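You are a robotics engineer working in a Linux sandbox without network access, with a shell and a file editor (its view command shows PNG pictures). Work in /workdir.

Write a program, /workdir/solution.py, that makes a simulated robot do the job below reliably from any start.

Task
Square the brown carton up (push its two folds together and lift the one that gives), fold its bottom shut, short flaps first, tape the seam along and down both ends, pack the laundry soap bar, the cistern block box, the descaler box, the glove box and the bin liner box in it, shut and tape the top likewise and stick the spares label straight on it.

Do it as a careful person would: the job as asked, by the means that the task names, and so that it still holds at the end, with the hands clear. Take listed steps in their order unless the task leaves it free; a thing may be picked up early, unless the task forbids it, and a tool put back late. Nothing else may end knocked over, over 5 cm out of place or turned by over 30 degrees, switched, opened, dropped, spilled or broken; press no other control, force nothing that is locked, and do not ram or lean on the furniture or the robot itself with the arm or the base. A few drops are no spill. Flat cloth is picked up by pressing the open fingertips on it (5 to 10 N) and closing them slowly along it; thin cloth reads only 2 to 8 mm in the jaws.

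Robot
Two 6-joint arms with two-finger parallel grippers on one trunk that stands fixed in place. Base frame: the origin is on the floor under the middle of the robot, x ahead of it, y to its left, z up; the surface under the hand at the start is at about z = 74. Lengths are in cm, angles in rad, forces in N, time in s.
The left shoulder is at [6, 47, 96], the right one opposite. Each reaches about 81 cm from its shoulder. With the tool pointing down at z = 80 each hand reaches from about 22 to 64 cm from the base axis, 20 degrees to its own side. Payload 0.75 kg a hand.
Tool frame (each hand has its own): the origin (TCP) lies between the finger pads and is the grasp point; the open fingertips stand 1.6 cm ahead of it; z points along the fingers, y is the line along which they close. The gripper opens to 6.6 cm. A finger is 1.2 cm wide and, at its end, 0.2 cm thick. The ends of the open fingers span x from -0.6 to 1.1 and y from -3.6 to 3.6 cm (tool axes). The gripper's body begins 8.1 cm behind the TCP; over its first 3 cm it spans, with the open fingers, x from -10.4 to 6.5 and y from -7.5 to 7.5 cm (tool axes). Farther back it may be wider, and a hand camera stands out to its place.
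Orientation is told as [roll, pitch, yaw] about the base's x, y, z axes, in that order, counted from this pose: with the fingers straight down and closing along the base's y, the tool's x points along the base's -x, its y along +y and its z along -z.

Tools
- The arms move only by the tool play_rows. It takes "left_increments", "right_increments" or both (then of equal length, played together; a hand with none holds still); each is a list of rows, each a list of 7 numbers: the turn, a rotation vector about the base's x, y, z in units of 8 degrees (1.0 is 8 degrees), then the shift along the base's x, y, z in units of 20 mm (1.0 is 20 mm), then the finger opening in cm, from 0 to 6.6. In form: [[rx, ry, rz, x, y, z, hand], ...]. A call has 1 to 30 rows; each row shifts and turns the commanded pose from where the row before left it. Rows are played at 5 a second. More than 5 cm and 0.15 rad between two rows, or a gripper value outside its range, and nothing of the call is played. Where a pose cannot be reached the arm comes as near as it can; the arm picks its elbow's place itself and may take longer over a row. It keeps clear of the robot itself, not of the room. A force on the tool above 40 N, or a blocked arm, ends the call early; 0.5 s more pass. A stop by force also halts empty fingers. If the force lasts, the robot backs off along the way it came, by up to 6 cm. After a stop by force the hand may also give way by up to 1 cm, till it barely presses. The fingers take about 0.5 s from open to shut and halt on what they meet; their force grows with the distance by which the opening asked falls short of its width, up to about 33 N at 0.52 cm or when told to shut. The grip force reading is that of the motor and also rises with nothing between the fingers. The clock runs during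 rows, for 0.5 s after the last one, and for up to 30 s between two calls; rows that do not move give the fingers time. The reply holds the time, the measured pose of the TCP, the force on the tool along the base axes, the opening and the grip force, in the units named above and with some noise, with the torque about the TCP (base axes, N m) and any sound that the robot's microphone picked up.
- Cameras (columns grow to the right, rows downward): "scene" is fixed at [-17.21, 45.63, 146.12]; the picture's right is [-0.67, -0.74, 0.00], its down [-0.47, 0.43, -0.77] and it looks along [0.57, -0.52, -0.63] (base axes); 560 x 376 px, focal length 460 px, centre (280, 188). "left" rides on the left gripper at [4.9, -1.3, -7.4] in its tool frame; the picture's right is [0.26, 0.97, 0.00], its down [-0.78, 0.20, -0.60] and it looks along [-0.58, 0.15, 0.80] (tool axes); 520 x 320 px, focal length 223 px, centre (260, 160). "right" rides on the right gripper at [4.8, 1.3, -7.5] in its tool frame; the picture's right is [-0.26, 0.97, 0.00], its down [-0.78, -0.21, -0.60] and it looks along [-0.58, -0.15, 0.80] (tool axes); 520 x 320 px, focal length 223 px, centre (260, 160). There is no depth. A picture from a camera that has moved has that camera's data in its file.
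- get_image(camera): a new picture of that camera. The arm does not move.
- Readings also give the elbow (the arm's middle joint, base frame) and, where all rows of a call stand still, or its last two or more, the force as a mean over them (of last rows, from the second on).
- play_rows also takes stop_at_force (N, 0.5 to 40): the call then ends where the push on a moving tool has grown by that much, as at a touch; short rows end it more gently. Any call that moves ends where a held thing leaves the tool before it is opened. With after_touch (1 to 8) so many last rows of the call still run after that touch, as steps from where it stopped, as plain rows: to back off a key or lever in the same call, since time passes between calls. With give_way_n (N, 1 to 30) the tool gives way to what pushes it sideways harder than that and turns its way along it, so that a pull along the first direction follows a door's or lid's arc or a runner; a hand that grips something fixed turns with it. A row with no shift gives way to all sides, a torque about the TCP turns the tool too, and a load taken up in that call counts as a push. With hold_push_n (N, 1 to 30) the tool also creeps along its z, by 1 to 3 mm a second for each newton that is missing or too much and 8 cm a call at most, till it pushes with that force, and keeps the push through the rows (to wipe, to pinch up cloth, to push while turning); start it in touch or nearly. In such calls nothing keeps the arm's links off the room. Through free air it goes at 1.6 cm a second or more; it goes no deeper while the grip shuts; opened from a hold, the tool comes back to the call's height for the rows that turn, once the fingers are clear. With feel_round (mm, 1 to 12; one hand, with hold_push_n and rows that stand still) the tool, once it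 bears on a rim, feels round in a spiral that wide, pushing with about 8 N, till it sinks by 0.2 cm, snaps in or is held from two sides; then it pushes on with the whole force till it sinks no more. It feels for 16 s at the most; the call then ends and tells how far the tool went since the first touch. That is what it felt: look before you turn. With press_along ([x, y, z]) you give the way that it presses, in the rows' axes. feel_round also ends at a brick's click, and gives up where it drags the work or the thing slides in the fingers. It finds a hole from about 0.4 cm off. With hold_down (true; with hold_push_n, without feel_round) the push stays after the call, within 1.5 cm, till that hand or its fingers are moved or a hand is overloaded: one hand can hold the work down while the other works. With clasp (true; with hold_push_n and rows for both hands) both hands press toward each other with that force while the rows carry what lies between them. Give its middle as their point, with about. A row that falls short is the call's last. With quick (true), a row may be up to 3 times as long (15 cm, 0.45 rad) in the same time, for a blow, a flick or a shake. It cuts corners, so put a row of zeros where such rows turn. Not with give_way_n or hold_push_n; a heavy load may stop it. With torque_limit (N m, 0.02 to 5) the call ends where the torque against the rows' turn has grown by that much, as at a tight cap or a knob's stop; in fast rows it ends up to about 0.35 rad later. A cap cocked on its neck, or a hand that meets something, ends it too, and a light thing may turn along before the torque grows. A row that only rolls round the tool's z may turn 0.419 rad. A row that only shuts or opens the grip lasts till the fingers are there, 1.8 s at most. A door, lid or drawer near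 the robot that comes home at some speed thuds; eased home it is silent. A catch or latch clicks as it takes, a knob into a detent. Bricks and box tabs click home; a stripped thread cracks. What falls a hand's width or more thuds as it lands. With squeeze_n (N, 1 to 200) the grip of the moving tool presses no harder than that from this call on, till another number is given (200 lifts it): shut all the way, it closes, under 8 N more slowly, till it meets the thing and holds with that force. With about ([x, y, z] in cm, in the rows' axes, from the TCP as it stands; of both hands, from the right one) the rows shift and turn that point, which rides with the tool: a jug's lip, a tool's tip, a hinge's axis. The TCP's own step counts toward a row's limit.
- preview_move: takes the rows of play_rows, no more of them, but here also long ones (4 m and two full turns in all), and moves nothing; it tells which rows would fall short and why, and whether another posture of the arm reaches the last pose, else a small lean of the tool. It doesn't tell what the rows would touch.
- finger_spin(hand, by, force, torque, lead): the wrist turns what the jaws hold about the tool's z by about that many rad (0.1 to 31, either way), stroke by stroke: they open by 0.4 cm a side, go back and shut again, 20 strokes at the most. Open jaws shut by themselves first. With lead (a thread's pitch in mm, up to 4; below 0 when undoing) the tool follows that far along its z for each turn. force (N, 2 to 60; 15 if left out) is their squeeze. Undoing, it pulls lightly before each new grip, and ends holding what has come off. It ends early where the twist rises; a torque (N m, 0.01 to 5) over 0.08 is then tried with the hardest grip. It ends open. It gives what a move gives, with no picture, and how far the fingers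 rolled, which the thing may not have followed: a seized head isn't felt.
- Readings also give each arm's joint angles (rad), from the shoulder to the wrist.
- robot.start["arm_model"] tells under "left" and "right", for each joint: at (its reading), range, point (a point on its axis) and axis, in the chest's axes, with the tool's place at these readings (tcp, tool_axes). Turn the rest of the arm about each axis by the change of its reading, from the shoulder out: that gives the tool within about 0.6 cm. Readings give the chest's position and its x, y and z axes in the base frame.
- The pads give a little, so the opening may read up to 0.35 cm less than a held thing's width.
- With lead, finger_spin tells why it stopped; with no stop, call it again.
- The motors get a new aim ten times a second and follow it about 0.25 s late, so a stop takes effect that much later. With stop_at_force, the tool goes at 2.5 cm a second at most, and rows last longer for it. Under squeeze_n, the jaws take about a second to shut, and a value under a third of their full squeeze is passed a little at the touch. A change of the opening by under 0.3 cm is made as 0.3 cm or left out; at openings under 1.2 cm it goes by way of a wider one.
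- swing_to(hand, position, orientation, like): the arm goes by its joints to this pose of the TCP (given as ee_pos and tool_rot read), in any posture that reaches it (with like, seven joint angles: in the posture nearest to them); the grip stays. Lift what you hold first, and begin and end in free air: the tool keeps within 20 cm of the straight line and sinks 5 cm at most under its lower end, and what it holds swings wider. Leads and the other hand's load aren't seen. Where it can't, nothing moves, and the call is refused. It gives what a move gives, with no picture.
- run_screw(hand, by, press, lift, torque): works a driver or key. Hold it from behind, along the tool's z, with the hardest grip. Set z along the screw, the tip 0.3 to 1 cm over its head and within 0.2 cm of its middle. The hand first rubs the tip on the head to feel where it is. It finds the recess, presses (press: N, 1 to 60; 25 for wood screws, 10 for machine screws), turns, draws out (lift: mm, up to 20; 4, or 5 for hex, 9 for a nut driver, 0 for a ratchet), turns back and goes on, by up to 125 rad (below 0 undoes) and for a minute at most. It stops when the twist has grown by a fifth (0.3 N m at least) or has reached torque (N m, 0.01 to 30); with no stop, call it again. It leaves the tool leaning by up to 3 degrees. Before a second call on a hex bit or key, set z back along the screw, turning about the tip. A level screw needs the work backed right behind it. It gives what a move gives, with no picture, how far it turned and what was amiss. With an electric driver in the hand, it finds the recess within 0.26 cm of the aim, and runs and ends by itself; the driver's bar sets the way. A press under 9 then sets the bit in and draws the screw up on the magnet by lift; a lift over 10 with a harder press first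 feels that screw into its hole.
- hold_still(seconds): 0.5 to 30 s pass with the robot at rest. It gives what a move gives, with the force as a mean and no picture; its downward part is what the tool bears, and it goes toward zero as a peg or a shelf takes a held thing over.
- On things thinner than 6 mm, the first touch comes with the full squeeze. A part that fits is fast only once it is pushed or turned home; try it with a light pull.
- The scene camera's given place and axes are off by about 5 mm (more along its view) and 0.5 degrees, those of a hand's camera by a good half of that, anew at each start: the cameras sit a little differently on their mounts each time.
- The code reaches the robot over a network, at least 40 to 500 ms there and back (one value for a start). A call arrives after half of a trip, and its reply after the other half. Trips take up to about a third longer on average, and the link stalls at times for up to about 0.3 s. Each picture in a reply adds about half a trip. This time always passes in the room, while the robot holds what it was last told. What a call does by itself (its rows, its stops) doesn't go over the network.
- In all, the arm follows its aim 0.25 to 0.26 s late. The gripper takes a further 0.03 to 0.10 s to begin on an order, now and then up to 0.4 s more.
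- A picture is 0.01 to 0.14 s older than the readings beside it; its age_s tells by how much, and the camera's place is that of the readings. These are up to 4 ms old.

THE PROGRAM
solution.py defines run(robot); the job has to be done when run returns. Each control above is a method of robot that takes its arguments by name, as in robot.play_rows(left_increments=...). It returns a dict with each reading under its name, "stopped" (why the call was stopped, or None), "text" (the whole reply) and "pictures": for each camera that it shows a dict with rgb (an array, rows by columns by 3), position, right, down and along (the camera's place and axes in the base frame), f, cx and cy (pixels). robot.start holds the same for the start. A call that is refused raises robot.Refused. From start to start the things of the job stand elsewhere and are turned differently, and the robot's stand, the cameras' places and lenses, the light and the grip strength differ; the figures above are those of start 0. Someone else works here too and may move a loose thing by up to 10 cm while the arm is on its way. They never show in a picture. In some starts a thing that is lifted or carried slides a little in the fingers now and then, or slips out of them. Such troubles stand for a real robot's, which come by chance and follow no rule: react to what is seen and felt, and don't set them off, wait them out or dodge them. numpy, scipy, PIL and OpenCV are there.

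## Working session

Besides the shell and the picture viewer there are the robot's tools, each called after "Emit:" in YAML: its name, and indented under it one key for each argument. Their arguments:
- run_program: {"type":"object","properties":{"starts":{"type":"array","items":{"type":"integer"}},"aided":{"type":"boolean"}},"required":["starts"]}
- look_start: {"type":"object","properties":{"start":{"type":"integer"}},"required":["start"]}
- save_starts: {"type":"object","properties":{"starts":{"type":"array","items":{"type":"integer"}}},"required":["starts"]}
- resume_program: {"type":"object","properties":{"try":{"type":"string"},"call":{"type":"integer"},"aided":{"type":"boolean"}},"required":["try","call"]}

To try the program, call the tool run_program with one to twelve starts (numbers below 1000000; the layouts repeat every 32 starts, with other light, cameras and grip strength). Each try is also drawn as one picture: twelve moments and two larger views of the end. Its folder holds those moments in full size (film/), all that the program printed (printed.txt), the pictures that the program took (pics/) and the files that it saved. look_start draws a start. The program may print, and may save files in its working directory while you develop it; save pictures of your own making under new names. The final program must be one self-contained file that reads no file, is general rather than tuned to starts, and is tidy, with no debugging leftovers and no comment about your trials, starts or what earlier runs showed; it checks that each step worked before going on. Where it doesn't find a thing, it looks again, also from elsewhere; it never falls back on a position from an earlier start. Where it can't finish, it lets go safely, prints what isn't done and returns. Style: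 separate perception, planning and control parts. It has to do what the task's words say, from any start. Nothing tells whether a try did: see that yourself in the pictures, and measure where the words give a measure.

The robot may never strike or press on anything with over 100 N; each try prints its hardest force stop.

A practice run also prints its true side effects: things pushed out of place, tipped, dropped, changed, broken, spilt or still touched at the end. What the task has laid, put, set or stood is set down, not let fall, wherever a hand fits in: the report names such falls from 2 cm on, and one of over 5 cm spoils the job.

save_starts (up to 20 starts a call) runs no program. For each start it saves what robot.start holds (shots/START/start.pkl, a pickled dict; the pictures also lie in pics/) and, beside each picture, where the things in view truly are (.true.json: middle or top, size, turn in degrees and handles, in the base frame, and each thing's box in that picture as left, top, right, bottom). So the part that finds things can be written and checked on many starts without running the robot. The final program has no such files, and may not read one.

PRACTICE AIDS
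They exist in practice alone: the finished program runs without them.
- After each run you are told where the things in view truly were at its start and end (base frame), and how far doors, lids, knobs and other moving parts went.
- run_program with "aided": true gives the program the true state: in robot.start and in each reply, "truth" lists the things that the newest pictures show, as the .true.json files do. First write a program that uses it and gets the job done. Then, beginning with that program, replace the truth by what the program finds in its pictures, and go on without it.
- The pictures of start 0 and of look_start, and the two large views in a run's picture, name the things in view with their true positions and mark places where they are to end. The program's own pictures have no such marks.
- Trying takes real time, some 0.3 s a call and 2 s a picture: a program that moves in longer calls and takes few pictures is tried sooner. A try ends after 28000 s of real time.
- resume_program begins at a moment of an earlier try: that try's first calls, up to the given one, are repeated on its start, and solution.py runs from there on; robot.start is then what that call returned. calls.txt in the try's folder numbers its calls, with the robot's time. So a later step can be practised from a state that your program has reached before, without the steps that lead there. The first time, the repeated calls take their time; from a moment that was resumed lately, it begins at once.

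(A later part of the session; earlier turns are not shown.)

Emit:
run_program:
  starts: [64,65,66,67,68,69,70,71,72,73,74,75]
  aided: true

```text
start 64: the program ran to its end; ended at 605 s after 246 calls; force stops 0; side effects: sp carton back bottom is still touched; sp carton front bottom is still touched; picture: runs/145_start64/film.png
truly, at the start (base frame, cm): laundry soap bar middle [43.0, 17.2, 75.7], turned 16.0 degrees; brown carton inside top [32.7, -3.0, 82.8], turned -77.0 degrees; cistern block box middle [50.9, 35.1, 75.5], turned -167.0 degrees; descaler box middle [34.7, 29.3, 75.8], turned 161.0 degrees; glove box middle [46.1, -34.0, 75.9], turned 0.0 degrees; bin liner box middle [59.2, -32.0, 76.0], turned 16.0 degrees; spares label middle [57.9, 20.6, 81.5], turned -105.0 degrees; brown carton left top flap middle [45.5, 3.5, 74.9], turned to 0.0 degrees (shut 90.0, open 0.0); brown carton left wall middle [36.5, 1.5, 74.9], turned to 2.0 degrees (shut 90.0, open 0.0); brown carton front top flap middle [46.7, 0.2, 74.2], turned to 0.0 degrees (shut 90.0, open 0.0); brown carton left bottom flap middle [27.5, -0.6, 74.9], turned to 0.0 degrees (shut 90.0, open 0.0); brown carton back bottom flap middle [31.7, -20.7, 75.2], turned to 0.0 degrees (shut 90.0, open 0.0); brown carton back wall middle [41.1, -18.5, 75.2], turned to 178.0 degrees (shut 90.0, open 0.0); label feeder middle [60.4, 20.0, 77.7], turned -105.0 degrees; brown carton front bottom flap middle [27.9, -4.1, 74.2], turned to 0.0 degrees (shut 90.0, open 0.0); brown carton right bottom flap middle [32.8, -24.0, 74.5], turned to -0.0 degrees (shut 90.0, open 0.0)
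truly, at the end (base frame, cm): brown carton middle [35.6, 2.7, 87.9], turned -179.0 degrees; laundry soap bar middle [43.0, 17.2, 75.7], turned 16.0 degrees; brown carton inside top [35.8, -6.0, 92.6], turned -179.0 degrees; cistern block box middle [50.9, 35.1, 75.5], turned -167.0 degrees; descaler box middle [34.7, 29.3, 75.8], turned 161.0 degrees; glove box middle [33.8, -40.0, 75.9], turned 13.0 degrees; bin liner box middle [59.2, -32.0, 76.0], turned 16.0 degrees; spares label middle [57.9, 20.6, 81.5], turned -105.0 degrees; brown carton right bottom flap middle [27.6, -6.3, 92.8], turned to 89.7 degrees (shut 90.0, open 0.0); brown carton back bottom flap middle [35.2, -10.4, 93.2], turned to 89.9 degrees (shut 90.0, open 0.0); brown carton front bottom flap middle [35.7, -1.7, 93.3], turned to 89.0 degrees (shut 90.0, open 0.0); brown carton right wall middle [23.3, -6.2, 87.9], turned to 87.8 degrees (shut 90.0, open 0.0); brown carton back wall middle [35.3, -14.7, 87.9], turned to 92.2 degrees (shut 90.0, open 0.0); brown carton left bottom flap middle [43.3, -5.8, 92.8], turned to 89.7 degrees (shut 90.0, open 0.0); brown carton right top flap middle [23.3, -6.2, 78.7], turned to -0.0 degrees (shut 90.0, open 0.0); brown carton back top flap middle [35.3, -14.7, 78.3], turned to 0.5 degrees (shut 90.0, open 0.0)
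truly, parts that move: brown carton left top flap turns from 90 (shut) to 0 (open) degrees: 0 at the start, 0 to 0 on the way, -0 at the end; brown carton left wall turns from 90 (shut) to 0 (open) degrees: 2 at the start, 2 to 135 on the way, 87.8 at the end; brown carton front top flap turns from 90 (shut) to 0 (open) degrees: 0 at the start, 0 to 3 on the way, 2.2 at the end; brown carton left bottom flap turns from 90 (shut) to 0 (open) degrees: 0 at the start, 0 to 135.8 on the way, 89.7 at the end; brown carton back bottom flap turns from 90 (shut) to 0 (open) degrees: 0 at the start, -1.9 to 90.3 on the way, 89.9 at the end; brown carton back wall turns from 90 (shut) to 0 (open) degrees: 178 at the start, 45 to 178 on the way, 92.2 at the end; brown carton front bottom flap turns from 90 (shut) to 0 (open) degrees: 0 at the start, -0.2 to 90.3 on the way, 89 at the end; brown carton right bottom flap turns from 90 (shut) to 0 (open) degrees: -0 at the start, -0.5 to 135.8 on the way, 89.7 at the end

start 65: the program ran to its end; ended at 2101 s after 795 calls; force stops 0; side effects: none; picture: runs/145_start65/film.png
truly, at the start (base frame, cm): brown carton middle [38.5, -7.5, 74.2], turned -90.0 degrees; laundry soap bar middle [30.0, 10.5, 75.7], turned -2.0 degrees; brown carton inside top [33.8, -7.5, 82.8], turned -90.0 degrees; cistern block box middle [28.0, 22.9, 75.5], turned -54.0 degrees; descaler box middle [39.0, 29.9, 75.8], turned -53.0 degrees; glove box middle [30.0, -42.8, 75.9], turned 1.0 degrees; bin liner box middle [45.0, -42.8, 76.0], turned -2.0 degrees; spares label middle [47.0, 18.0, 81.5], turned -90.0 degrees; label feeder middle [49.6, 18.0, 77.7], turned -90.0 degrees; brown carton left bottom flap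 middle [29.3, -4.0, 74.9], turned to 0.0 degrees (shut 90.0, open 0.0); brown carton left wall middle [38.5, -4.0, 74.9], turned to 2.0 degrees (shut 90.0, open 0.0); brown carton back bottom flap middle [28.9, -24.5, 75.2], turned to 0.0 degrees (shut 90.0, open 0.0); brown carton back wall middle [38.5, -24.5, 75.2], turned to 178.0 degrees (shut 90.0, open 0.0); brown carton front bottom flap middle [28.9, -7.5, 74.2], turned to 0.0 degrees (shut 90.0, open 0.0); brown carton left top flap middle [47.7, -4.0, 74.9], turned to 0.0 degrees (shut 90.0, open 0.0); brown carton front top flap middle [48.1, -7.5, 74.2], turned to 0.0 degrees (shut 90.0, open 0.0)
truly, at the end (base frame, cm): brown carton middle [41.7, 2.1, 79.5], turned -5.0 degrees; spares label middle [41.2, -3.6, 85.0], turned -94.0 degrees; red tape gun middle [41.2, -55.5, 76.9], turned 10.0 degrees; brown carton back wall middle [40.9, -15.3, 79.5], turned to 92.2 degrees (shut 90.0, open 0.0); brown carton back top flap middle [41.2, -11.0, 84.8], turned to 90.1 degrees (shut 90.0, open 0.0); label feeder middle [49.6, 18.0, 77.7], turned -90.0 degrees; brown carton left top flap middle [33.5, -5.8, 84.4], turned to 90.0 degrees (shut 90.0, open 0.0)
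truly, parts that move: brown carton left bottom flap turns from 90 (shut) to 0 (open) degrees: 0 at the start, 0 to 141.8 on the way, 89.7 at the end; brown carton left wall turns from 90 (shut) to 0 (open) degrees: 2 at the start, 2 to 135 on the way, 87.8 at the end; brown carton back bottom flap turns from 90 (shut) to 0 (open) degrees: 0 at the start, -2.3 to 90.3 on the way, 90 at the end; brown carton back wall turns from 90 (shut) to 0 (open) degrees: 178 at the start, 45 to 178 on the way, 92.2 at the end; brown carton front bottom flap turns from 90 (shut) to 0 (open) degrees: 0 at the start, 0 to 90.3 on the way, 89.5 at the end; brown carton left top flap turns from 90 (shut) to 0 (open) degrees: 0 at the start, -1.1 to 128.8 on the way, 90 at the end; brown carton front top flap turns from 90 (shut) to 0 (open) degrees: 0 at the start, -1.5 to 90.3 on the way, 90.3 at the end; brown carton back top flap turns from 90 (shut) to 0 (open) degrees: 0 at the start, -1.2 to 90.3 on the way, 90.1 at the end

start 66: the program ran to its end; ended at 2803 s after 935 calls; force stops 0; side effects: none; picture: runs/145_start66/film.png
truly, at the start (base frame, cm): brown carton middle [43.5, -2.5, 74.2], turned -90.0 degrees; laundry soap bar middle [42.8, 18.4, 75.7], turned -98.0 degrees; brown carton inside top [38.8, -2.5, 82.8], turned -90.0 degrees; cistern block box middle [33.8, 40.9, 75.5], turned -90.0 degrees; descaler box middle [32.4, 23.9, 75.8], turned 7.0 degrees; glove box middle [35.0, -37.8, 75.9], turned 1.0 degrees; bin liner box middle [57.2, -37.2, 76.0], turned 26.0 degrees; spares label middle [52.0, 23.0, 81.5], turned -90.0 degrees; brown carton back bottom flap middle [33.9, -19.5, 75.2], turned to 0.0 degrees (shut 90.0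, open 0.0); brown carton right bottom flap middle [34.3, -23.0, 74.5], turned to -0.0 degrees (shut 90.0, open 0.0); brown carton back wall middle [43.5, -19.5, 75.2], turned to 178.0 degrees (shut 90.0, open 0.0); brown carton front bottom flap middle [33.9, -2.5, 74.2], turned to 0.0 degrees (shut 90.0, open 0.0); brown carton right wall middle [43.5, -23.0, 74.5], turned to 2.0 degrees (shut 90.0, open 0.0); brown carton left bottom flap middle [34.3, 1.0, 74.9], turned to 0.0 degrees (shut 90.0, open 0.0); brown carton left wall middle [43.5, 1.0, 74.9], turned to 2.0 degrees (shut 90.0, open 0.0); brown carton back top flap middle [53.1, -19.5, 75.2], turned to 0.0 degrees (shut 90.0, open 0.0)
truly, at the end (base frame, cm): brown carton middle [39.9, 2.5, 79.5], turned -3.0 degrees; spares label middle [39.6, -2.9, 85.1], turned -91.0 degrees; red tape gun middle [47.3, -50.9, 76.9], turned 18.0 degrees; brown carton back wall middle [39.7, -14.9, 79.5], turned to 92.2 degrees (shut 90.0, open 0.0); brown carton back top flap middle [39.9, -10.6, 84.9], turned to 89.4 degrees (shut 90.0, open 0.0); label feeder middle [54.6, 23.0, 77.7], turned -90.0 degrees
truly, parts that move: brown carton back bottom flap turns from 90 (shut) to 0 (open) degrees: 0 at the start, -1.6 to 90.3 on the way, 90 at the end; brown carton right bottom flap turns from 90 (shut) to 0 (open) degrees: -0 at the start, -0.4 to 136.5 on the way, 89.7 at the end; brown carton back wall turns from 90 (shut) to 0 (open) degrees: 178 at the start, 45 to 178 on the way, 92.2 at the end; brown carton front bottom flap turns from 90 (shut) to 0 (open) degrees: 0 at the start, 0 to 90.3 on the way, 89.6 at the end; brown carton right wall turns from 90 (shut) to 0 (open) degrees: 2 at the start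, 2 to 135 on the way, 87.8 at the end; brown carton left bottom flap turns from 90 (shut) to 0 (open) degrees: 0 at the start, 0 to 131.9 on the way, 89.7 at the end; brown carton left wall turns from 90 (shut) to 0 (open) degrees: 2 at the start, 2 to 135 on the way, 87.8 at the end; brown carton back top flap turns from 90 (shut) to 0 (open) degrees: 0 at the start, -1.8 to 90.3 on the way, 89.4 at the end

start 67: the program ran to its end; ended at 1891 s after 726 calls; force stops 0; side effects: none; picture: runs/145_start67/film.png
truly, at the start (base frame, cm): brown carton middle [45.5, -3.1, 74.2], turned -87.0 degrees; laundry soap bar middle [38.6, 15.0, 75.7], turned -14.0 degrees; brown carton inside top [40.8, -3.3, 82.8], turned -87.0 degrees; cistern block box middle [38.2, 25.9, 75.5], turned -20.0 degrees; descaler box middle [39.4, 38.0, 75.8], turned 43.0 degrees; glove box middle [35.6, -36.7, 75.9], turned -23.0 degrees; bin liner box middle [59.1, -39.0, 76.0], turned -164.0 degrees; spares label middle [49.8, 27.4, 81.5], turned -84.0 degrees; brown carton left bottom flap middle [36.1, 0.0, 74.9], turned to 0.0 degrees (shut 90.0, open 0.0); brown carton back bottom flap middle [36.7, -20.5, 75.2], turned to 0.0 degrees (shut 90.0, open 0.0); brown carton left wall middle [45.3, 0.4, 74.9], turned to 2.0 degrees (shut 90.0, open 0.0); brown carton front bottom flap middle [35.9, -3.6, 74.2], turned to 0.0 degrees (shut 90.0, open 0.0); brown carton right bottom flap middle [37.3, -24.0, 74.5], turned to -0.0 degrees (shut 90.0, open 0.0); brown carton back wall middle [46.3, -20.1, 75.2], turned to 178.0 degrees (shut 90.0, open 0.0); brown carton right wall middle [46.5, -23.6, 74.5], turned to 2.0 degrees (shut 90.0, open 0.0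); label feeder middle [52.4, 27.7, 77.7], turned -84.0 degrees
truly, at the end (base frame, cm): brown carton middle [40.9, 2.5, 79.5], turned -3.0 degrees; spares label middle [40.5, -3.1, 85.0], turned -91.0 degrees; red tape gun middle [49.6, -53.6, 76.9], turned -10.0 degrees; label feeder middle [52.4, 27.7, 77.7], turned -84.0 degrees; brown carton back wall middle [40.8, -14.9, 79.5], turned to 92.2 degrees (shut 90.0, open 0.0); brown carton back top flap middle [40.9, -10.6, 84.8], turned to 90.1 degrees (shut 90.0, open 0.0); brown carton left top flap middle [33.0, -5.7, 84.4], turned to 89.8 degrees (shut 90.0, open 0.0)
truly, parts that move: brown carton left bottom flap turns from 90 (shut) to 0 (open) degrees: 0 at the start, 0 to 134.4 on the way, 89.7 at the end; brown carton back bottom flap turns from 90 (shut) to 0 (open) degrees: 0 at the start, -1.3 to 90.3 on the way, 90.1 at the end; brown carton left wall turns from 90 (shut) to 0 (open) degrees: 2 at the start, 2 to 135 on the way, 87.8 at the end; brown carton front bottom flap turns from 90 (shut) to 0 (open) degrees: 0 at the start, -1.5 to 90.3 on the way, 90 at the end; brown carton right bottom flap turns from 90 (shut) to 0 (open) degrees: -0 at the start, -0.5 to 135.8 on the way, 89.8 at the end; brown carton back wall turns from 90 (shut) to 0 (open) degrees: 178 at the start, 45 to 178 on the way, 92.2 at the end; brown carton right wall turns from 90 (shut) to 0 (open) degrees: 2 at the start, 2 to 135 on the way, 87.8 at the end; brown carton left top flap turns from 90 (shut) to 0 (open) degrees: 0 at the start, -1.2 to 126.9 on the way, 89.8 at the end

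start 68: the program ran to its end; ended at 1922 s after 690 calls; force stops 4, the hardest at 46 N; side effects: sp carton front top is still touched; sp gun is still touched; picture: runs/145_start68/film.png
truly, at the start (base frame, cm): laundry soap bar middle [28.4, 20.2, 75.7], turned -20.0 degrees; brown carton inside top [37.7, -2.8, 82.8], turned -107.0 degrees; cistern block box middle [41.0, 40.5, 75.5], turned 108.0 degrees; descaler box middle [29.3, 35.8, 75.8], turned -134.0 degrees; glove box middle [29.7, -37.7, 75.9], turned -2.0 degrees; bin liner box middle [46.1, -38.2, 76.0], turned -12.0 degrees; spares label middle [43.8, 20.8, 81.5], turned -93.0 degrees; brown carton back bottom flap middle [27.9, -17.5, 75.2], turned to 0.0 degrees (shut 90.0, open 0.0); brown carton back wall middle [37.1, -20.4, 75.2], turned to 178.0 degrees (shut 90.0, open 0.0); brown carton right bottom flap middle [27.2, -21.0, 74.5], turned to -0.0 degrees (shut 90.0, open 0.0); brown carton right wall middle [36.0, -23.8, 74.5], turned to 2.0 degrees (shut 90.0, open 0.0); brown carton front bottom flap middle [33.0, -1.3, 74.2], turned to 0.0 degrees (shut 90.0, open 0.0); brown carton left bottom flap middle [34.4, 1.9, 74.9], turned to 0.0 degrees (shut 90.0, open 0.0); brown carton left wall middle [43.2, -0.8, 74.9], turned to 2.0 degrees (shut 90.0, open 0.0); brown carton back top flap middle [46.3, -23.3, 75.2], turned to 0.0 degrees (shut 90.0, open 0.0); brown carton front top flap middle [51.4, -7.1, 74.2], turned to 0.0 degrees (shut 90.0, open 0.0)
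truly, at the end (base frame, cm): brown carton middle [38.4, 5.5, 83.3], turned 0.0 degrees; spares label middle [43.8, 20.8, 81.5], turned -93.0 degrees; brown carton front top flap middle [40.2, 1.2, 88.3], turned to 89.9 degrees (shut 90.0, open 0.0); brown carton left top flap middle [32.9, -2.9, 90.5], turned to 89.8 degrees (shut 90.0, open 0.0); red tape gun middle [60.9, -3.7, 106.4], turned 45.0 degrees; brown carton left wall middle [27.2, -3.1, 87.3], turned to 87.8 degrees (shut 90.0, open 0.0); brown carton back top flap middle [40.7, -7.5, 88.1], turned to 90.0 degrees (shut 90.0, open 0.0); brown carton right top flap middle [47.7, -3.4, 85.2], turned to 89.8 degrees (shut 90.0, open 0.0); brown carton back wall middle [38.9, -11.8, 83.1], turned to 92.2 degrees (shut 90.0, open 0.0); brown carton right wall middle [50.1, -3.2, 79.1], turned to 87.8 degrees (shut 90.0, open 0.0); label feeder middle [46.4, 20.6, 77.7], turned -93.0 degrees; carton leaflet middle [71.7, -18.7, 87.3], turned -79.0 degrees
truly, parts that move: brown carton back bottom flap turns from 90 (shut) to 0 (open) degrees: 0 at the start, -0.7 to 90.3 on the way, 90.1 at the end; brown carton back wall turns from 90 (shut) to 0 (open) degrees: 178 at the start, 45 to 178 on the way, 92.2 at the end; brown carton right bottom flap turns from 90 (shut) to 0 (open) degrees: -0 at the start, -0.1 to 135.3 on the way, 89.8 at the end; brown carton right wall turns from 90 (shut) to 0 (open) degrees: 2 at the start, 2 to 135 on the way, 87.8 at the end; brown carton front bottom flap turns from 90 (shut) to 0 (open) degrees: 0 at the start, -1.5 to 90.3 on the way, 90.2 at the end; brown carton left bottom flap turns from 90 (shut) to 0 (open) degrees: 0 at the start, 0 to 139.5 on the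 way, 89.7 at the end; brown carton left wall turns from 90 (shut) to 0 (open) degrees: 2 at the start, 2 to 135 on the way, 87.8 at the end; brown carton back top flap turns from 90 (shut) to 0 (open) degrees: 0 at the start, -1.4 to 90.3 on the way, 90 at the end

start 69: the program ran to its end; ended at 2046 s after 735 calls; force stops 0; side effects: none; picture: runs/145_start69/film.png
truly, at the start (base frame, cm): brown carton middle [39.0, 8.6, 74.2], turned -94.0 degrees; laundry soap bar middle [37.9, 29.2, 75.7], turned -54.0 degrees; brown carton inside top [34.3, 8.9, 82.8], turned -94.0 degrees; cistern block box middle [34.4, 43.8, 75.5], turned 100.0 degrees; descaler box middle [51.8, 50.2, 75.8], turned -159.0 degrees; glove box middle [36.4, -30.1, 75.9], turned -22.0 degrees; bin liner box middle [50.3, -24.5, 76.0], turned 33.0 degrees; spares label middle [54.0, 34.2, 81.5], turned -86.0 degrees; brown carton back bottom flap middle [28.3, -7.7, 75.2], turned to 0.0 degrees (shut 90.0, open 0.0); brown carton back wall middle [37.9, -8.4, 75.2], turned to 178.0 degrees (shut 90.0, open 0.0); brown carton front bottom flap middle [29.4, 9.2, 74.2], turned to 0.0 degrees (shut 90.0, open 0.0); brown carton left bottom flap middle [30.0, 12.7, 74.9], turned to 0.0 degrees (shut 90.0, open 0.0); brown carton left wall middle [39.2, 12.1, 74.9], turned to 2.0 degrees (shut 90.0, open 0.0); brown carton back top flap middle [47.5, -9.0, 75.2], turned to 0.0 degrees (shut 90.0, open 0.0); brown carton front top flap middle [48.6, 7.9, 74.2], turned to 0.0 degrees (shut 90.0, open 0.0); brown carton left top flap middle [48.5, 11.5, 74.9], turned to 0.0 degrees (shut 90.0, open 0.0)
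truly, at the end (base frame, cm): brown carton middle [41.5, 2.4, 79.5], turned -3.0 degrees; spares label middle [40.6, -3.3, 85.0], turned -92.0 degrees; red tape gun middle [48.9, -43.9, 76.9], turned -3.0 degrees; label feeder middle [56.7, 34.4, 77.7], turned -86.0 degrees; brown carton back wall middle [41.2, -15.0, 79.5], turned to 92.2 degrees (shut 90.0, open 0.0); brown carton back top flap middle [41.5, -10.7, 84.8], turned to 90.1 degrees (shut 90.0, open 0.0)
truly, parts that move: brown carton back bottom flap turns from 90 (shut) to 0 (open) degrees: 0 at the start, -2.2 to 90.3 on the way, 90 at the end; brown carton back wall turns from 90 (shut) to 0 (open) degrees: 178 at the start, 45 to 178 on the way, 92.2 at the end; brown carton front bottom flap turns from 90 (shut) to 0 (open) degrees: 0 at the start, -0.6 to 90.3 on the way, 90 at the end; brown carton left bottom flap turns from 90 (shut) to 0 (open) degrees: 0 at the start, 0 to 136.8 on the way, 89.7 at the end; brown carton left wall turns from 90 (shut) to 0 (open) degrees: 2 at the start, 2 to 135 on the way, 87.8 at the end; brown carton back top flap turns from 90 (shut) to 0 (open) degrees: 0 at the start, -1.2 to 90.3 on the way, 90.1 at the end; brown carton front top flap turns from 90 (shut) to 0 (open) degrees: 0 at the start, -1.4 to 90.1 on the way, 90.1 at the end; brown carton left top flap turns from 90 (shut) to 0 (open) degrees: 0 at the start, -1 to 128.7 on the way, 89.8 at the end

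start 70: the program ran to its end; ended at 2098 s after 707 calls; force stops 0; side effects: none; picture: runs/145_start70/film.png
truly, at the start (base frame, cm): brown carton middle [43.5, -2.5, 74.2], turned -90.0 degrees; laundry soap bar middle [35.0, 15.5, 75.7], turned -2.0 degrees; brown carton inside top [38.8, -2.5, 82.8], turned -90.0 degrees; cistern block box middle [28.3, 35.7, 75.5], turned 93.0 degrees; descaler box middle [39.8, 39.2, 75.8], turned 147.0 degrees; glove box middle [35.0, -37.8, 75.9], turned 1.0 degrees; bin liner box middle [55.1, -39.1, 76.0], turned -2.0 degrees; spares label middle [52.0, 23.0, 81.5], turned -90.0 degrees; brown carton back bottom flap middle [33.9, -19.5, 75.2], turned to 0.0 degrees (shut 90.0, open 0.0); brown carton back wall middle [43.5, -19.5, 75.2], turned to 178.0 degrees (shut 90.0, open 0.0); brown carton front bottom flap middle [33.9, -2.5, 74.2], turned to 0.0 degrees (shut 90.0, open 0.0); brown carton left bottom flap middle [34.3, 1.0, 74.9], turned to 0.0 degrees (shut 90.0, open 0.0); label feeder middle [54.6, 23.0, 77.7], turned -90.0 degrees; brown carton left wall middle [43.5, 1.0, 74.9], turned to 2.0 degrees (shut 90.0, open 0.0); brown carton back top flap middle [53.1, -19.5, 75.2], turned to 0.0 degrees (shut 90.0, open 0.0); brown carton front top flap middle [53.1, -2.5, 74.2], turned to 0.0 degrees (shut 90.0, open 0.0)
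truly, at the end (base frame, cm): brown carton middle [40.1, 2.6, 79.5], turned -3.0 degrees; spares label middle [40.4, -3.1, 85.0], turned -88.0 degrees; red tape gun middle [46.8, -50.6, 76.9], turned 17.0 degrees; brown carton back wall middle [39.9, -14.8, 79.5], turned to 92.1 degrees (shut 90.0, open 0.0); brown carton back top flap middle [40.1, -10.5, 84.8], turned to 90.1 degrees (shut 90.0, open 0.0); label feeder middle [54.6, 23.0, 77.7], turned -90.0 degrees
truly, parts that move: brown carton back bottom flap turns from 90 (shut) to 0 (open) degrees: 0 at the start, -2.2 to 90.3 on the way, 90.1 at the end; brown carton back wall turns from 90 (shut) to 0 (open) degrees: 178 at the start, 45 to 178 on the way, 92.1 at the end; brown carton front bottom flap turns from 90 (shut) to 0 (open) degrees: 0 at the start, -0.3 to 90.3 on the way, 90 at the end; brown carton left bottom flap turns from 90 (shut) to 0 (open) degrees: 0 at the start, 0 to 138.6 on the way, 89.7 at the end; brown carton left wall turns from 90 (shut) to 0 (open) degrees: 2 at the start, 2 to 135 on the way, 87.9 at the end; brown carton back top flap turns from 90 (shut) to 0 (open) degrees: 0 at the start, -1.2 to 90.3 on the way, 90.1 at the end; brown carton front top flap turns from 90 (shut) to 0 (open) degrees: 0 at the start, -1.5 to 90.3 on the way, 90.3 at the end; brown carton left top flap turns from 90 (shut) to 0 (open) degrees: 0 at the start, -0.6 to 129.7 on the way, 90 at the end

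start 71: the program ran to its end; ended at 1954 s after 728 calls; force stops 0; side effects: none; picture: runs/145_start71/film.png
truly, at the start (base frame, cm): brown carton middle [36.4, -4.4, 74.2], turned -102.0 degrees; laundry soap bar middle [32.5, 15.1, 75.7], turned -89.0 degrees; brown carton inside top [31.8, -3.4, 82.8], turned -102.0 degrees; cistern block box middle [32.5, 24.4, 75.5], turned 5.0 degrees; descaler box middle [27.0, 34.9, 75.8], turned 3.0 degrees; glove box middle [30.3, -37.6, 75.9], turned 15.0 degrees; bin liner box middle [52.4, -35.2, 76.0], turned -13.0 degrees; spares label middle [47.4, 21.3, 81.5], turned -114.0 degrees; brown carton left bottom flap middle [28.1, 1.0, 74.9], turned to 0.0 degrees (shut 90.0, open 0.0); brown carton back bottom flap middle [23.3, -19.0, 75.2], turned to 0.0 degrees (shut 90.0, open 0.0); brown carton left wall middle [37.1, -1.0, 74.9], turned to 2.0 degrees (shut 90.0, open 0.0); label feeder middle [49.7, 20.3, 77.7], turned -114.0 degrees; brown carton back wall middle [32.8, -21.0, 75.2], turned to 178.0 degrees (shut 90.0, open 0.0); brown carton front bottom flap middle [26.9, -2.4, 74.2], turned to 0.0 degrees (shut 90.0, open 0.0); brown carton left top flap middle [46.1, -3.0, 74.9], turned to 0.0 degrees (shut 90.0, open 0.0); brown carton back top flap middle [42.2, -23.1, 75.2], turned to 0.0 degrees (shut 90.0, open 0.0)
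truly, at the end (base frame, cm): brown carton middle [40.3, 2.6, 79.5], turned -3.0 degrees; spares label middle [40.5, -3.0, 85.0], turned -95.0 degrees; red tape gun middle [40.0, -54.7, 76.9], turned 19.0 degrees; brown carton back wall middle [40.0, -14.8, 79.5], turned to 92.0 degrees (shut 90.0, open 0.0); brown carton back top flap middle [40.2, -10.5, 84.8], turned to 90.1 degrees (shut 90.0, open 0.0); label feeder middle [49.7, 20.3, 77.7], turned -114.0 degrees
truly, parts that move: brown carton left bottom flap turns from 90 (shut) to 0 (open) degrees: 0 at the start, 0 to 138 on the way, 89.7 at the end; brown carton back bottom flap turns from 90 (shut) to 0 (open) degrees: 0 at the start, -2.3 to 90.3 on the way, 90 at the end; brown carton left wall turns from 90 (shut) to 0 (open) degrees: 2 at the start, 2 to 135 on the way, 88 at the end; brown carton back wall turns from 90 (shut) to 0 (open) degrees: 178 at the start, 45 to 178 on the way, 92 at the end; brown carton front bottom flap turns from 90 (shut) to 0 (open) degrees: 0 at the start, 0 to 90.3 on the way, 90.1 at the end; brown carton left top flap turns from 90 (shut) to 0 (open) degrees: 0 at the start, -0.9 to 130.5 on the way, 89.9 at the end; brown carton back top flap turns from 90 (shut) to 0 (open) degrees: 0 at the start, -1.5 to 90.3 on the way, 90.1 at the end; brown carton front top flap turns from 90 (shut) to 0 (open) degrees: 0 at the start, -1.4 to 90.3 on the way, 90.1 at the end

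start 72: the program ran to its end; ended at 1918 s after 746 calls; force stops 0; side effects: none; picture: runs/145_start72/film.png
truly, at the start (base frame, cm): brown carton middle [30.9, -8.4, 74.2], turned -87.0 degrees; laundry soap bar middle [28.2, 11.0, 75.7], turned -3.0 degrees; brown carton inside top [26.2, -8.6, 82.8], turned -87.0 degrees; cistern block box middle [30.3, 23.2, 75.5], turned -144.0 degrees; descaler box middle [50.2, 34.2, 75.8], turned -35.0 degrees; glove box middle [35.3, -41.9, 75.9], turned 177.0 degrees; bin liner box middle [54.9, -29.4, 76.0], turned 117.0 degrees; spares label middle [52.1, 20.2, 81.5], turned -92.0 degrees; brown carton back top flap middle [41.4, -24.9, 75.2], turned to 0.0 degrees (shut 90.0, open 0.0); brown carton back wall middle [31.8, -25.4, 75.2], turned to 178.0 degrees (shut 90.0, open 0.0); brown carton right wall middle [31.9, -28.9, 74.5], turned to 2.0 degrees (shut 90.0, open 0.0); brown carton front top flap middle [40.6, -7.9, 74.2], turned to 0.0 degrees (shut 90.0, open 0.0); brown carton left top flap middle [40.0, -4.4, 74.9], turned to 0.0 degrees (shut 90.0, open 0.0); brown carton left wall middle [30.8, -4.9, 74.9], turned to 2.0 degrees (shut 90.0, open 0.0); brown carton back bottom flap middle [22.1, -25.8, 75.2], turned to 0.0 degrees (shut 90.0, open 0.0); brown carton front bottom flap middle [21.3, -8.9, 74.2], turned to 0.0 degrees (shut 90.0, open 0.0)
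truly, at the end (base frame, cm): brown carton middle [40.4, 2.3, 79.5], turned -3.0 degrees; spares label middle [40.0, -3.5, 85.1], turned -94.0 degrees; red tape gun middle [43.5, -59.1, 76.9], turned 4.0 degrees; brown carton back wall middle [40.1, -15.1, 79.5], turned to 92.2 degrees (shut 90.0, open 0.0); brown carton back top flap middle [40.3, -10.8, 84.8], turned to 90.1 degrees (shut 90.0, open 0.0); brown carton left top flap middle [32.4, -5.8, 84.4], turned to 89.8 degrees (shut 90.0, open 0.0); label feeder middle [54.7, 20.1, 77.7], turned -92.0 degrees
truly, parts that move: brown carton back top flap turns from 90 (shut) to 0 (open) degrees: 0 at the start, -1.1 to 90.3 on the way, 90.1 at the end; brown carton back wall turns from 90 (shut) to 0 (open) degrees: 178 at the start, 45 to 178 on the way, 92.2 at the end; brown carton right wall turns from 90 (shut) to 0 (open) degrees: 2 at the start, 2 to 135 on the way, 87.8 at the end; brown carton front top flap turns from 90 (shut) to 0 (open) degrees: 0 at the start, -1.2 to 90.2 on the way, 89.4 at the end; brown carton left top flap turns from 90 (shut) to 0 (open) degrees: 0 at the start, -0.2 to 129.6 on the way, 89.8 at the end; brown carton left wall turns from 90 (shut) to 0 (open) degrees: 2 at the start, 2 to 135 on the way, 87.8 at the end; brown carton back bottom flap turns from 90 (shut) to 0 (open) degrees: 0 at the start, -3 to 90.3 on the way, 90 at the end; brown carton front bottom flap turns from 90 (shut) to 0 (open) degrees: 0 at the start, 0 to 90.3 on the way, 89.5 at the end

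start 73: the program ran to its end; ended at 2035 s after 812 calls; force stops 0; side effects: none; picture: runs/145_start73/film.png
truly, at the start (base frame, cm): brown carton middle [32.3, -5.3, 74.2], turned -70.0 degrees; laundry soap bar middle [26.4, 32.8, 75.7], turned 66.0 degrees; brown carton inside top [27.8, -6.9, 82.8], turned -70.0 degrees; cistern block box middle [51.0, 28.9, 75.5], turned 170.0 degrees; descaler box middle [37.9, 15.3, 75.8], turned 51.0 degrees; glove box middle [38.7, -39.5, 75.9], turned -1.0 degrees; bin liner box middle [55.2, -40.8, 76.0], turned -14.0 degrees; spares label middle [50.0, 13.0, 81.5], turned -88.0 degrees; brown carton back wall middle [38.0, -21.3, 75.2], turned to 178.0 degrees (shut 90.0, open 0.0); brown carton left top flap middle [39.8, 1.1, 74.9], turned to 0.0 degrees (shut 90.0, open 0.0); brown carton left wall middle [31.1, -2.0, 74.9], turned to 2.0 degrees (shut 90.0, open 0.0); brown carton back top flap middle [47.1, -18.0, 75.2], turned to 0.0 degrees (shut 90.0, open 0.0); brown carton front top flap middle [41.3, -2.1, 74.2], turned to 0.0 degrees (shut 90.0, open 0.0); brown carton back bottom flap middle [28.9, -24.5, 75.2], turned to 0.0 degrees (shut 90.0, open 0.0); label feeder middle [52.6, 13.1, 77.7], turned -88.0 degrees; brown carton left bottom flap middle [22.4, -5.1, 74.9], turned to 0.0 degrees (shut 90.0, open 0.0)
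truly, at the end (base frame, cm): brown carton middle [40.8, 2.4, 79.5], turned -3.0 degrees; spares label middle [40.1, -3.7, 85.0], turned -93.0 degrees; red tape gun middle [47.4, -63.4, 76.9], turned 0.0 degrees; brown carton back wall middle [40.5, -14.9, 79.5], turned to 92.2 degrees (shut 90.0, open 0.0); brown carton back top flap middle [40.7, -10.6, 84.8], turned to 90.0 degrees (shut 90.0, open 0.0); brown carton left top flap middle [32.8, -5.7, 84.4], turned to 89.8 degrees (shut 90.0, open 0.0)
truly, parts that move: brown carton back wall turns from 90 (shut) to 0 (open) degrees: 178 at the start, 45 to 178 on the way, 92.2 at the end; brown carton left top flap turns from 90 (shut) to 0 (open) degrees: 0 at the start, -1.3 to 129.3 on the way, 89.8 at the end; brown carton left wall turns from 90 (shut) to 0 (open) degrees: 2 at the start, 2 to 135 on the way, 87.8 at the end; brown carton back top flap turns from 90 (shut) to 0 (open) degrees: 0 at the start, -1.1 to 90.3 on the way, 90 at the end; brown carton front top flap turns from 90 (shut) to 0 (open) degrees: 0 at the start, -1.4 to 90.3 on the way, 90 at the end; brown carton back bottom flap turns from 90 (shut) to 0 (open) degrees: 0 at the start, -2.5 to 90.3 on the way, 90.1 at the end; brown carton left bottom flap turns from 90 (shut) to 0 (open) degrees: 0 at the start, 0 to 134.1 on the way, 89.7 at the end; brown carton front bottom flap turns from 90 (shut) to 0 (open) degrees: 0 at the start, -0.4 to 90.3 on the way, 90.2 at the end

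start 74: the program ran to its end; ended at 1875 s after 745 calls; force stops 0; side effects: none; picture: runs/145_start74/film.png
truly, at the start (base frame, cm): brown carton middle [38.3, -12.5, 74.2], turned -81.0 degrees; laundry soap bar middle [36.8, 33.6, 75.7], turned 66.0 degrees; brown carton inside top [33.6, -13.3, 82.8], turned -81.0 degrees; cistern block box middle [28.8, 13.2, 75.5], turned -10.0 degrees; descaler box middle [25.2, 26.7, 75.8], turned -92.0 degrees; bin liner box middle [47.2, -48.7, 76.0], turned 1.0 degrees; spares label middle [44.0, 13.5, 81.5], turned -108.0 degrees; brown carton back wall middle [40.9, -29.3, 75.2], turned to 178.0 degrees (shut 90.0, open 0.0); brown carton back top flap middle [50.4, -27.9, 75.2], turned to 0.0 degrees (shut 90.0, open 0.0); brown carton back bottom flap middle [31.4, -30.8, 75.2], turned to 0.0 degrees (shut 90.0, open 0.0); label feeder middle [46.5, 12.7, 77.7], turned -108.0 degrees; carton leaflet middle [72.2, -28.6, 87.3], turned -99.0 degrees; brown carton left bottom flap middle [28.6, -10.5, 74.9], turned to 0.0 degrees (shut 90.0, open 0.0); brown carton left wall middle [37.7, -9.1, 74.9], turned to 2.0 degrees (shut 90.0, open 0.0); brown carton front top flap middle [47.8, -11.1, 74.2], turned to 0.0 degrees (shut 90.0, open 0.0); red tape gun middle [44.3, -60.3, 76.9], turned 2.0 degrees
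truly, at the end (base frame, cm): brown carton middle [40.8, 1.9, 79.5], turned -2.0 degrees; spares label middle [39.9, -3.7, 85.0], turned -92.0 degrees; red tape gun middle [44.7, -60.7, 76.9], turned 3.0 degrees; brown carton back wall middle [40.9, -15.5, 79.5], turned to 92.2 degrees (shut 90.0, open 0.0); brown carton back top flap middle [41.1, -11.1, 84.8], turned to 90.1 degrees (shut 90.0, open 0.0); brown carton left top flap middle [33.0, -6.4, 84.4], turned to 89.8 degrees (shut 90.0, open 0.0)
truly, parts that move: brown carton back wall turns from 90 (shut) to 0 (open) degrees: 178 at the start, 45 to 178 on the way, 92.2 at the end; brown carton back top flap turns from 90 (shut) to 0 (open) degrees: 0 at the start, -1.3 to 90.3 on the way, 90.1 at the end; brown carton back bottom flap turns from 90 (shut) to 0 (open) degrees: 0 at the start, -2.3 to 90.3 on the way, 90.1 at the end; brown carton left bottom flap turns from 90 (shut) to 0 (open) degrees: 0 at the start, 0 to 134.8 on the way, 89.7 at the end; brown carton left wall turns from 90 (shut) to 0 (open) degrees: 2 at the start, 2 to 135 on the way, 87.8 at the end; brown carton front top flap turns from 90 (shut) to 0 (open) degrees: 0 at the start, -1.4 to 90.1 on the way, 90.1 at the end; brown carton front bottom flap turns from 90 (shut) to 0 (open) degrees: 0 at the start, 0 to 90.3 on the way, 90 at the end; brown carton left top flap turns from 90 (shut) to 0 (open) degrees: 0 at the start, -1.2 to 129.7 on the way, 89.8 at the end

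start 75: the program ran to its end; ended at 756 s after 273 calls; force stops 0; side effects: sp gun is still touched; picture: runs/145_start75/film.png
truly, at the start (base frame, cm): brown carton middle [33.5, -2.5, 74.2], turned -90.0 degrees; laundry soap bar middle [38.3, 36.6, 75.7], turned -145.0 degrees; brown carton inside top [28.8, -2.5, 82.8], turned -90.0 degrees; cistern block box middle [28.0, 20.3, 75.5], turned 158.0 degrees; descaler box middle [23.7, 40.1, 75.8], turned 36.0 degrees; glove box middle [25.0, -37.8, 75.9], turned 1.0 degrees; bin liner box middle [40.8, -34.4, 76.0], turned -179.0 degrees; spares label middle [42.0, 23.0, 81.5], turned -90.0 degrees; brown carton back wall middle [33.5, -19.5, 75.2], turned to 178.0 degrees (shut 90.0, open 0.0); brown carton left wall middle [33.5, 1.0, 74.9], turned to 2.0 degrees (shut 90.0, open 0.0); brown carton front top flap middle [43.1, -2.5, 74.2], turned to 0.0 degrees (shut 90.0, open 0.0); brown carton left top flap middle [42.7, 1.0, 74.9], turned to 0.0 degrees (shut 90.0, open 0.0); brown carton back top flap middle [43.1, -19.5, 75.2], turned to 0.0 degrees (shut 90.0, open 0.0); brown carton front bottom flap middle [23.9, -2.5, 74.2], turned to 0.0 degrees (shut 90.0, open 0.0); brown carton left bottom flap middle [24.3, 1.0, 74.9], turned to 0.0 degrees (shut 90.0, open 0.0); brown carton back bottom flap middle [23.9, -19.5, 75.2], turned to 0.0 degrees (shut 90.0, open 0.0)
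truly, at the end (base frame, cm): brown carton middle [34.3, 3.6, 87.9], turned -178.0 degrees; laundry soap bar middle [38.3, 36.6, 75.7], turned -145.0 degrees; brown carton inside top [34.6, -5.0, 92.6], turned -178.0 degrees; cistern block box middle [28.0, 20.3, 75.5], turned 158.0 degrees; descaler box middle [23.7, 40.1, 75.8], turned 36.0 degrees; glove box middle [25.0, -37.8, 75.9], turned 1.0 degrees; spares label middle [42.0, 23.0, 81.5], turned -90.0 degrees; red tape gun middle [34.9, -51.0, 82.0], turned 21.0 degrees; brown carton right bottom flap middle [26.5, -5.4, 92.8], turned to 90.0 degrees (shut 90.0, open 0.0); brown carton back bottom flap middle [34.2, -9.4, 93.2], turned to 90.3 degrees (shut 90.0, open 0.0); brown carton front bottom flap middle [34.5, -0.7, 93.3], turned to 89.3 degrees (shut 90.0, open 0.0); brown carton right wall middle [22.2, -5.5, 87.9], turned to 88.0 degrees (shut 90.0, open 0.0); brown carton left wall middle [46.5, -4.6, 87.9], turned to 88.0 degrees (shut 90.0, open 0.0); brown carton right top flap middle [22.2, -5.4, 78.7], turned to -0.0 degrees (shut 90.0, open 0.0); brown carton front top flap middle [34.3, 3.5, 78.3], turned to 1.7 degrees (shut 90.0, open 0.0); brown carton left top flap middle [46.5, -4.6, 78.7], turned to 0.0 degrees (shut 90.0, open 0.0)
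truly, parts that move: brown carton back wall turns from 90 (shut) to 0 (open) degrees: 178 at the start, 45 to 178 on the way, 92.3 at the end; brown carton left wall turns from 90 (shut) to 0 (open) degrees: 2 at the start, 2 to 135 on the way, 88 at the end; brown carton front top flap turns from 90 (shut) to 0 (open) degrees: 0 at the start, 0 to 2.7 on the way, 1.7 at the end; brown carton left top flap turns from 90 (shut) to 0 (open) degrees: 0 at the start, 0 to 0 on the way, 0 at the end; brown carton back top flap turns from 90 (shut) to 0 (open) degrees: 0 at the start, -0.1 to 1.8 on the way, 0.4 at the end; brown carton front bottom flap turns from 90 (shut) to 0 (open) degrees: 0 at the start, -0.5 to 90.3 on the way, 89.3 at the end; brown carton left bottom flap turns from 90 (shut) to 0 (open) degrees: 0 at the start, 0 to 139.3 on the way, 90 at the end; brown carton back bottom flap turns from 90 (shut) to 0 (open) degrees: 0 at the start, -0.5 to 90.3 on the way, 90.3 at the end
```

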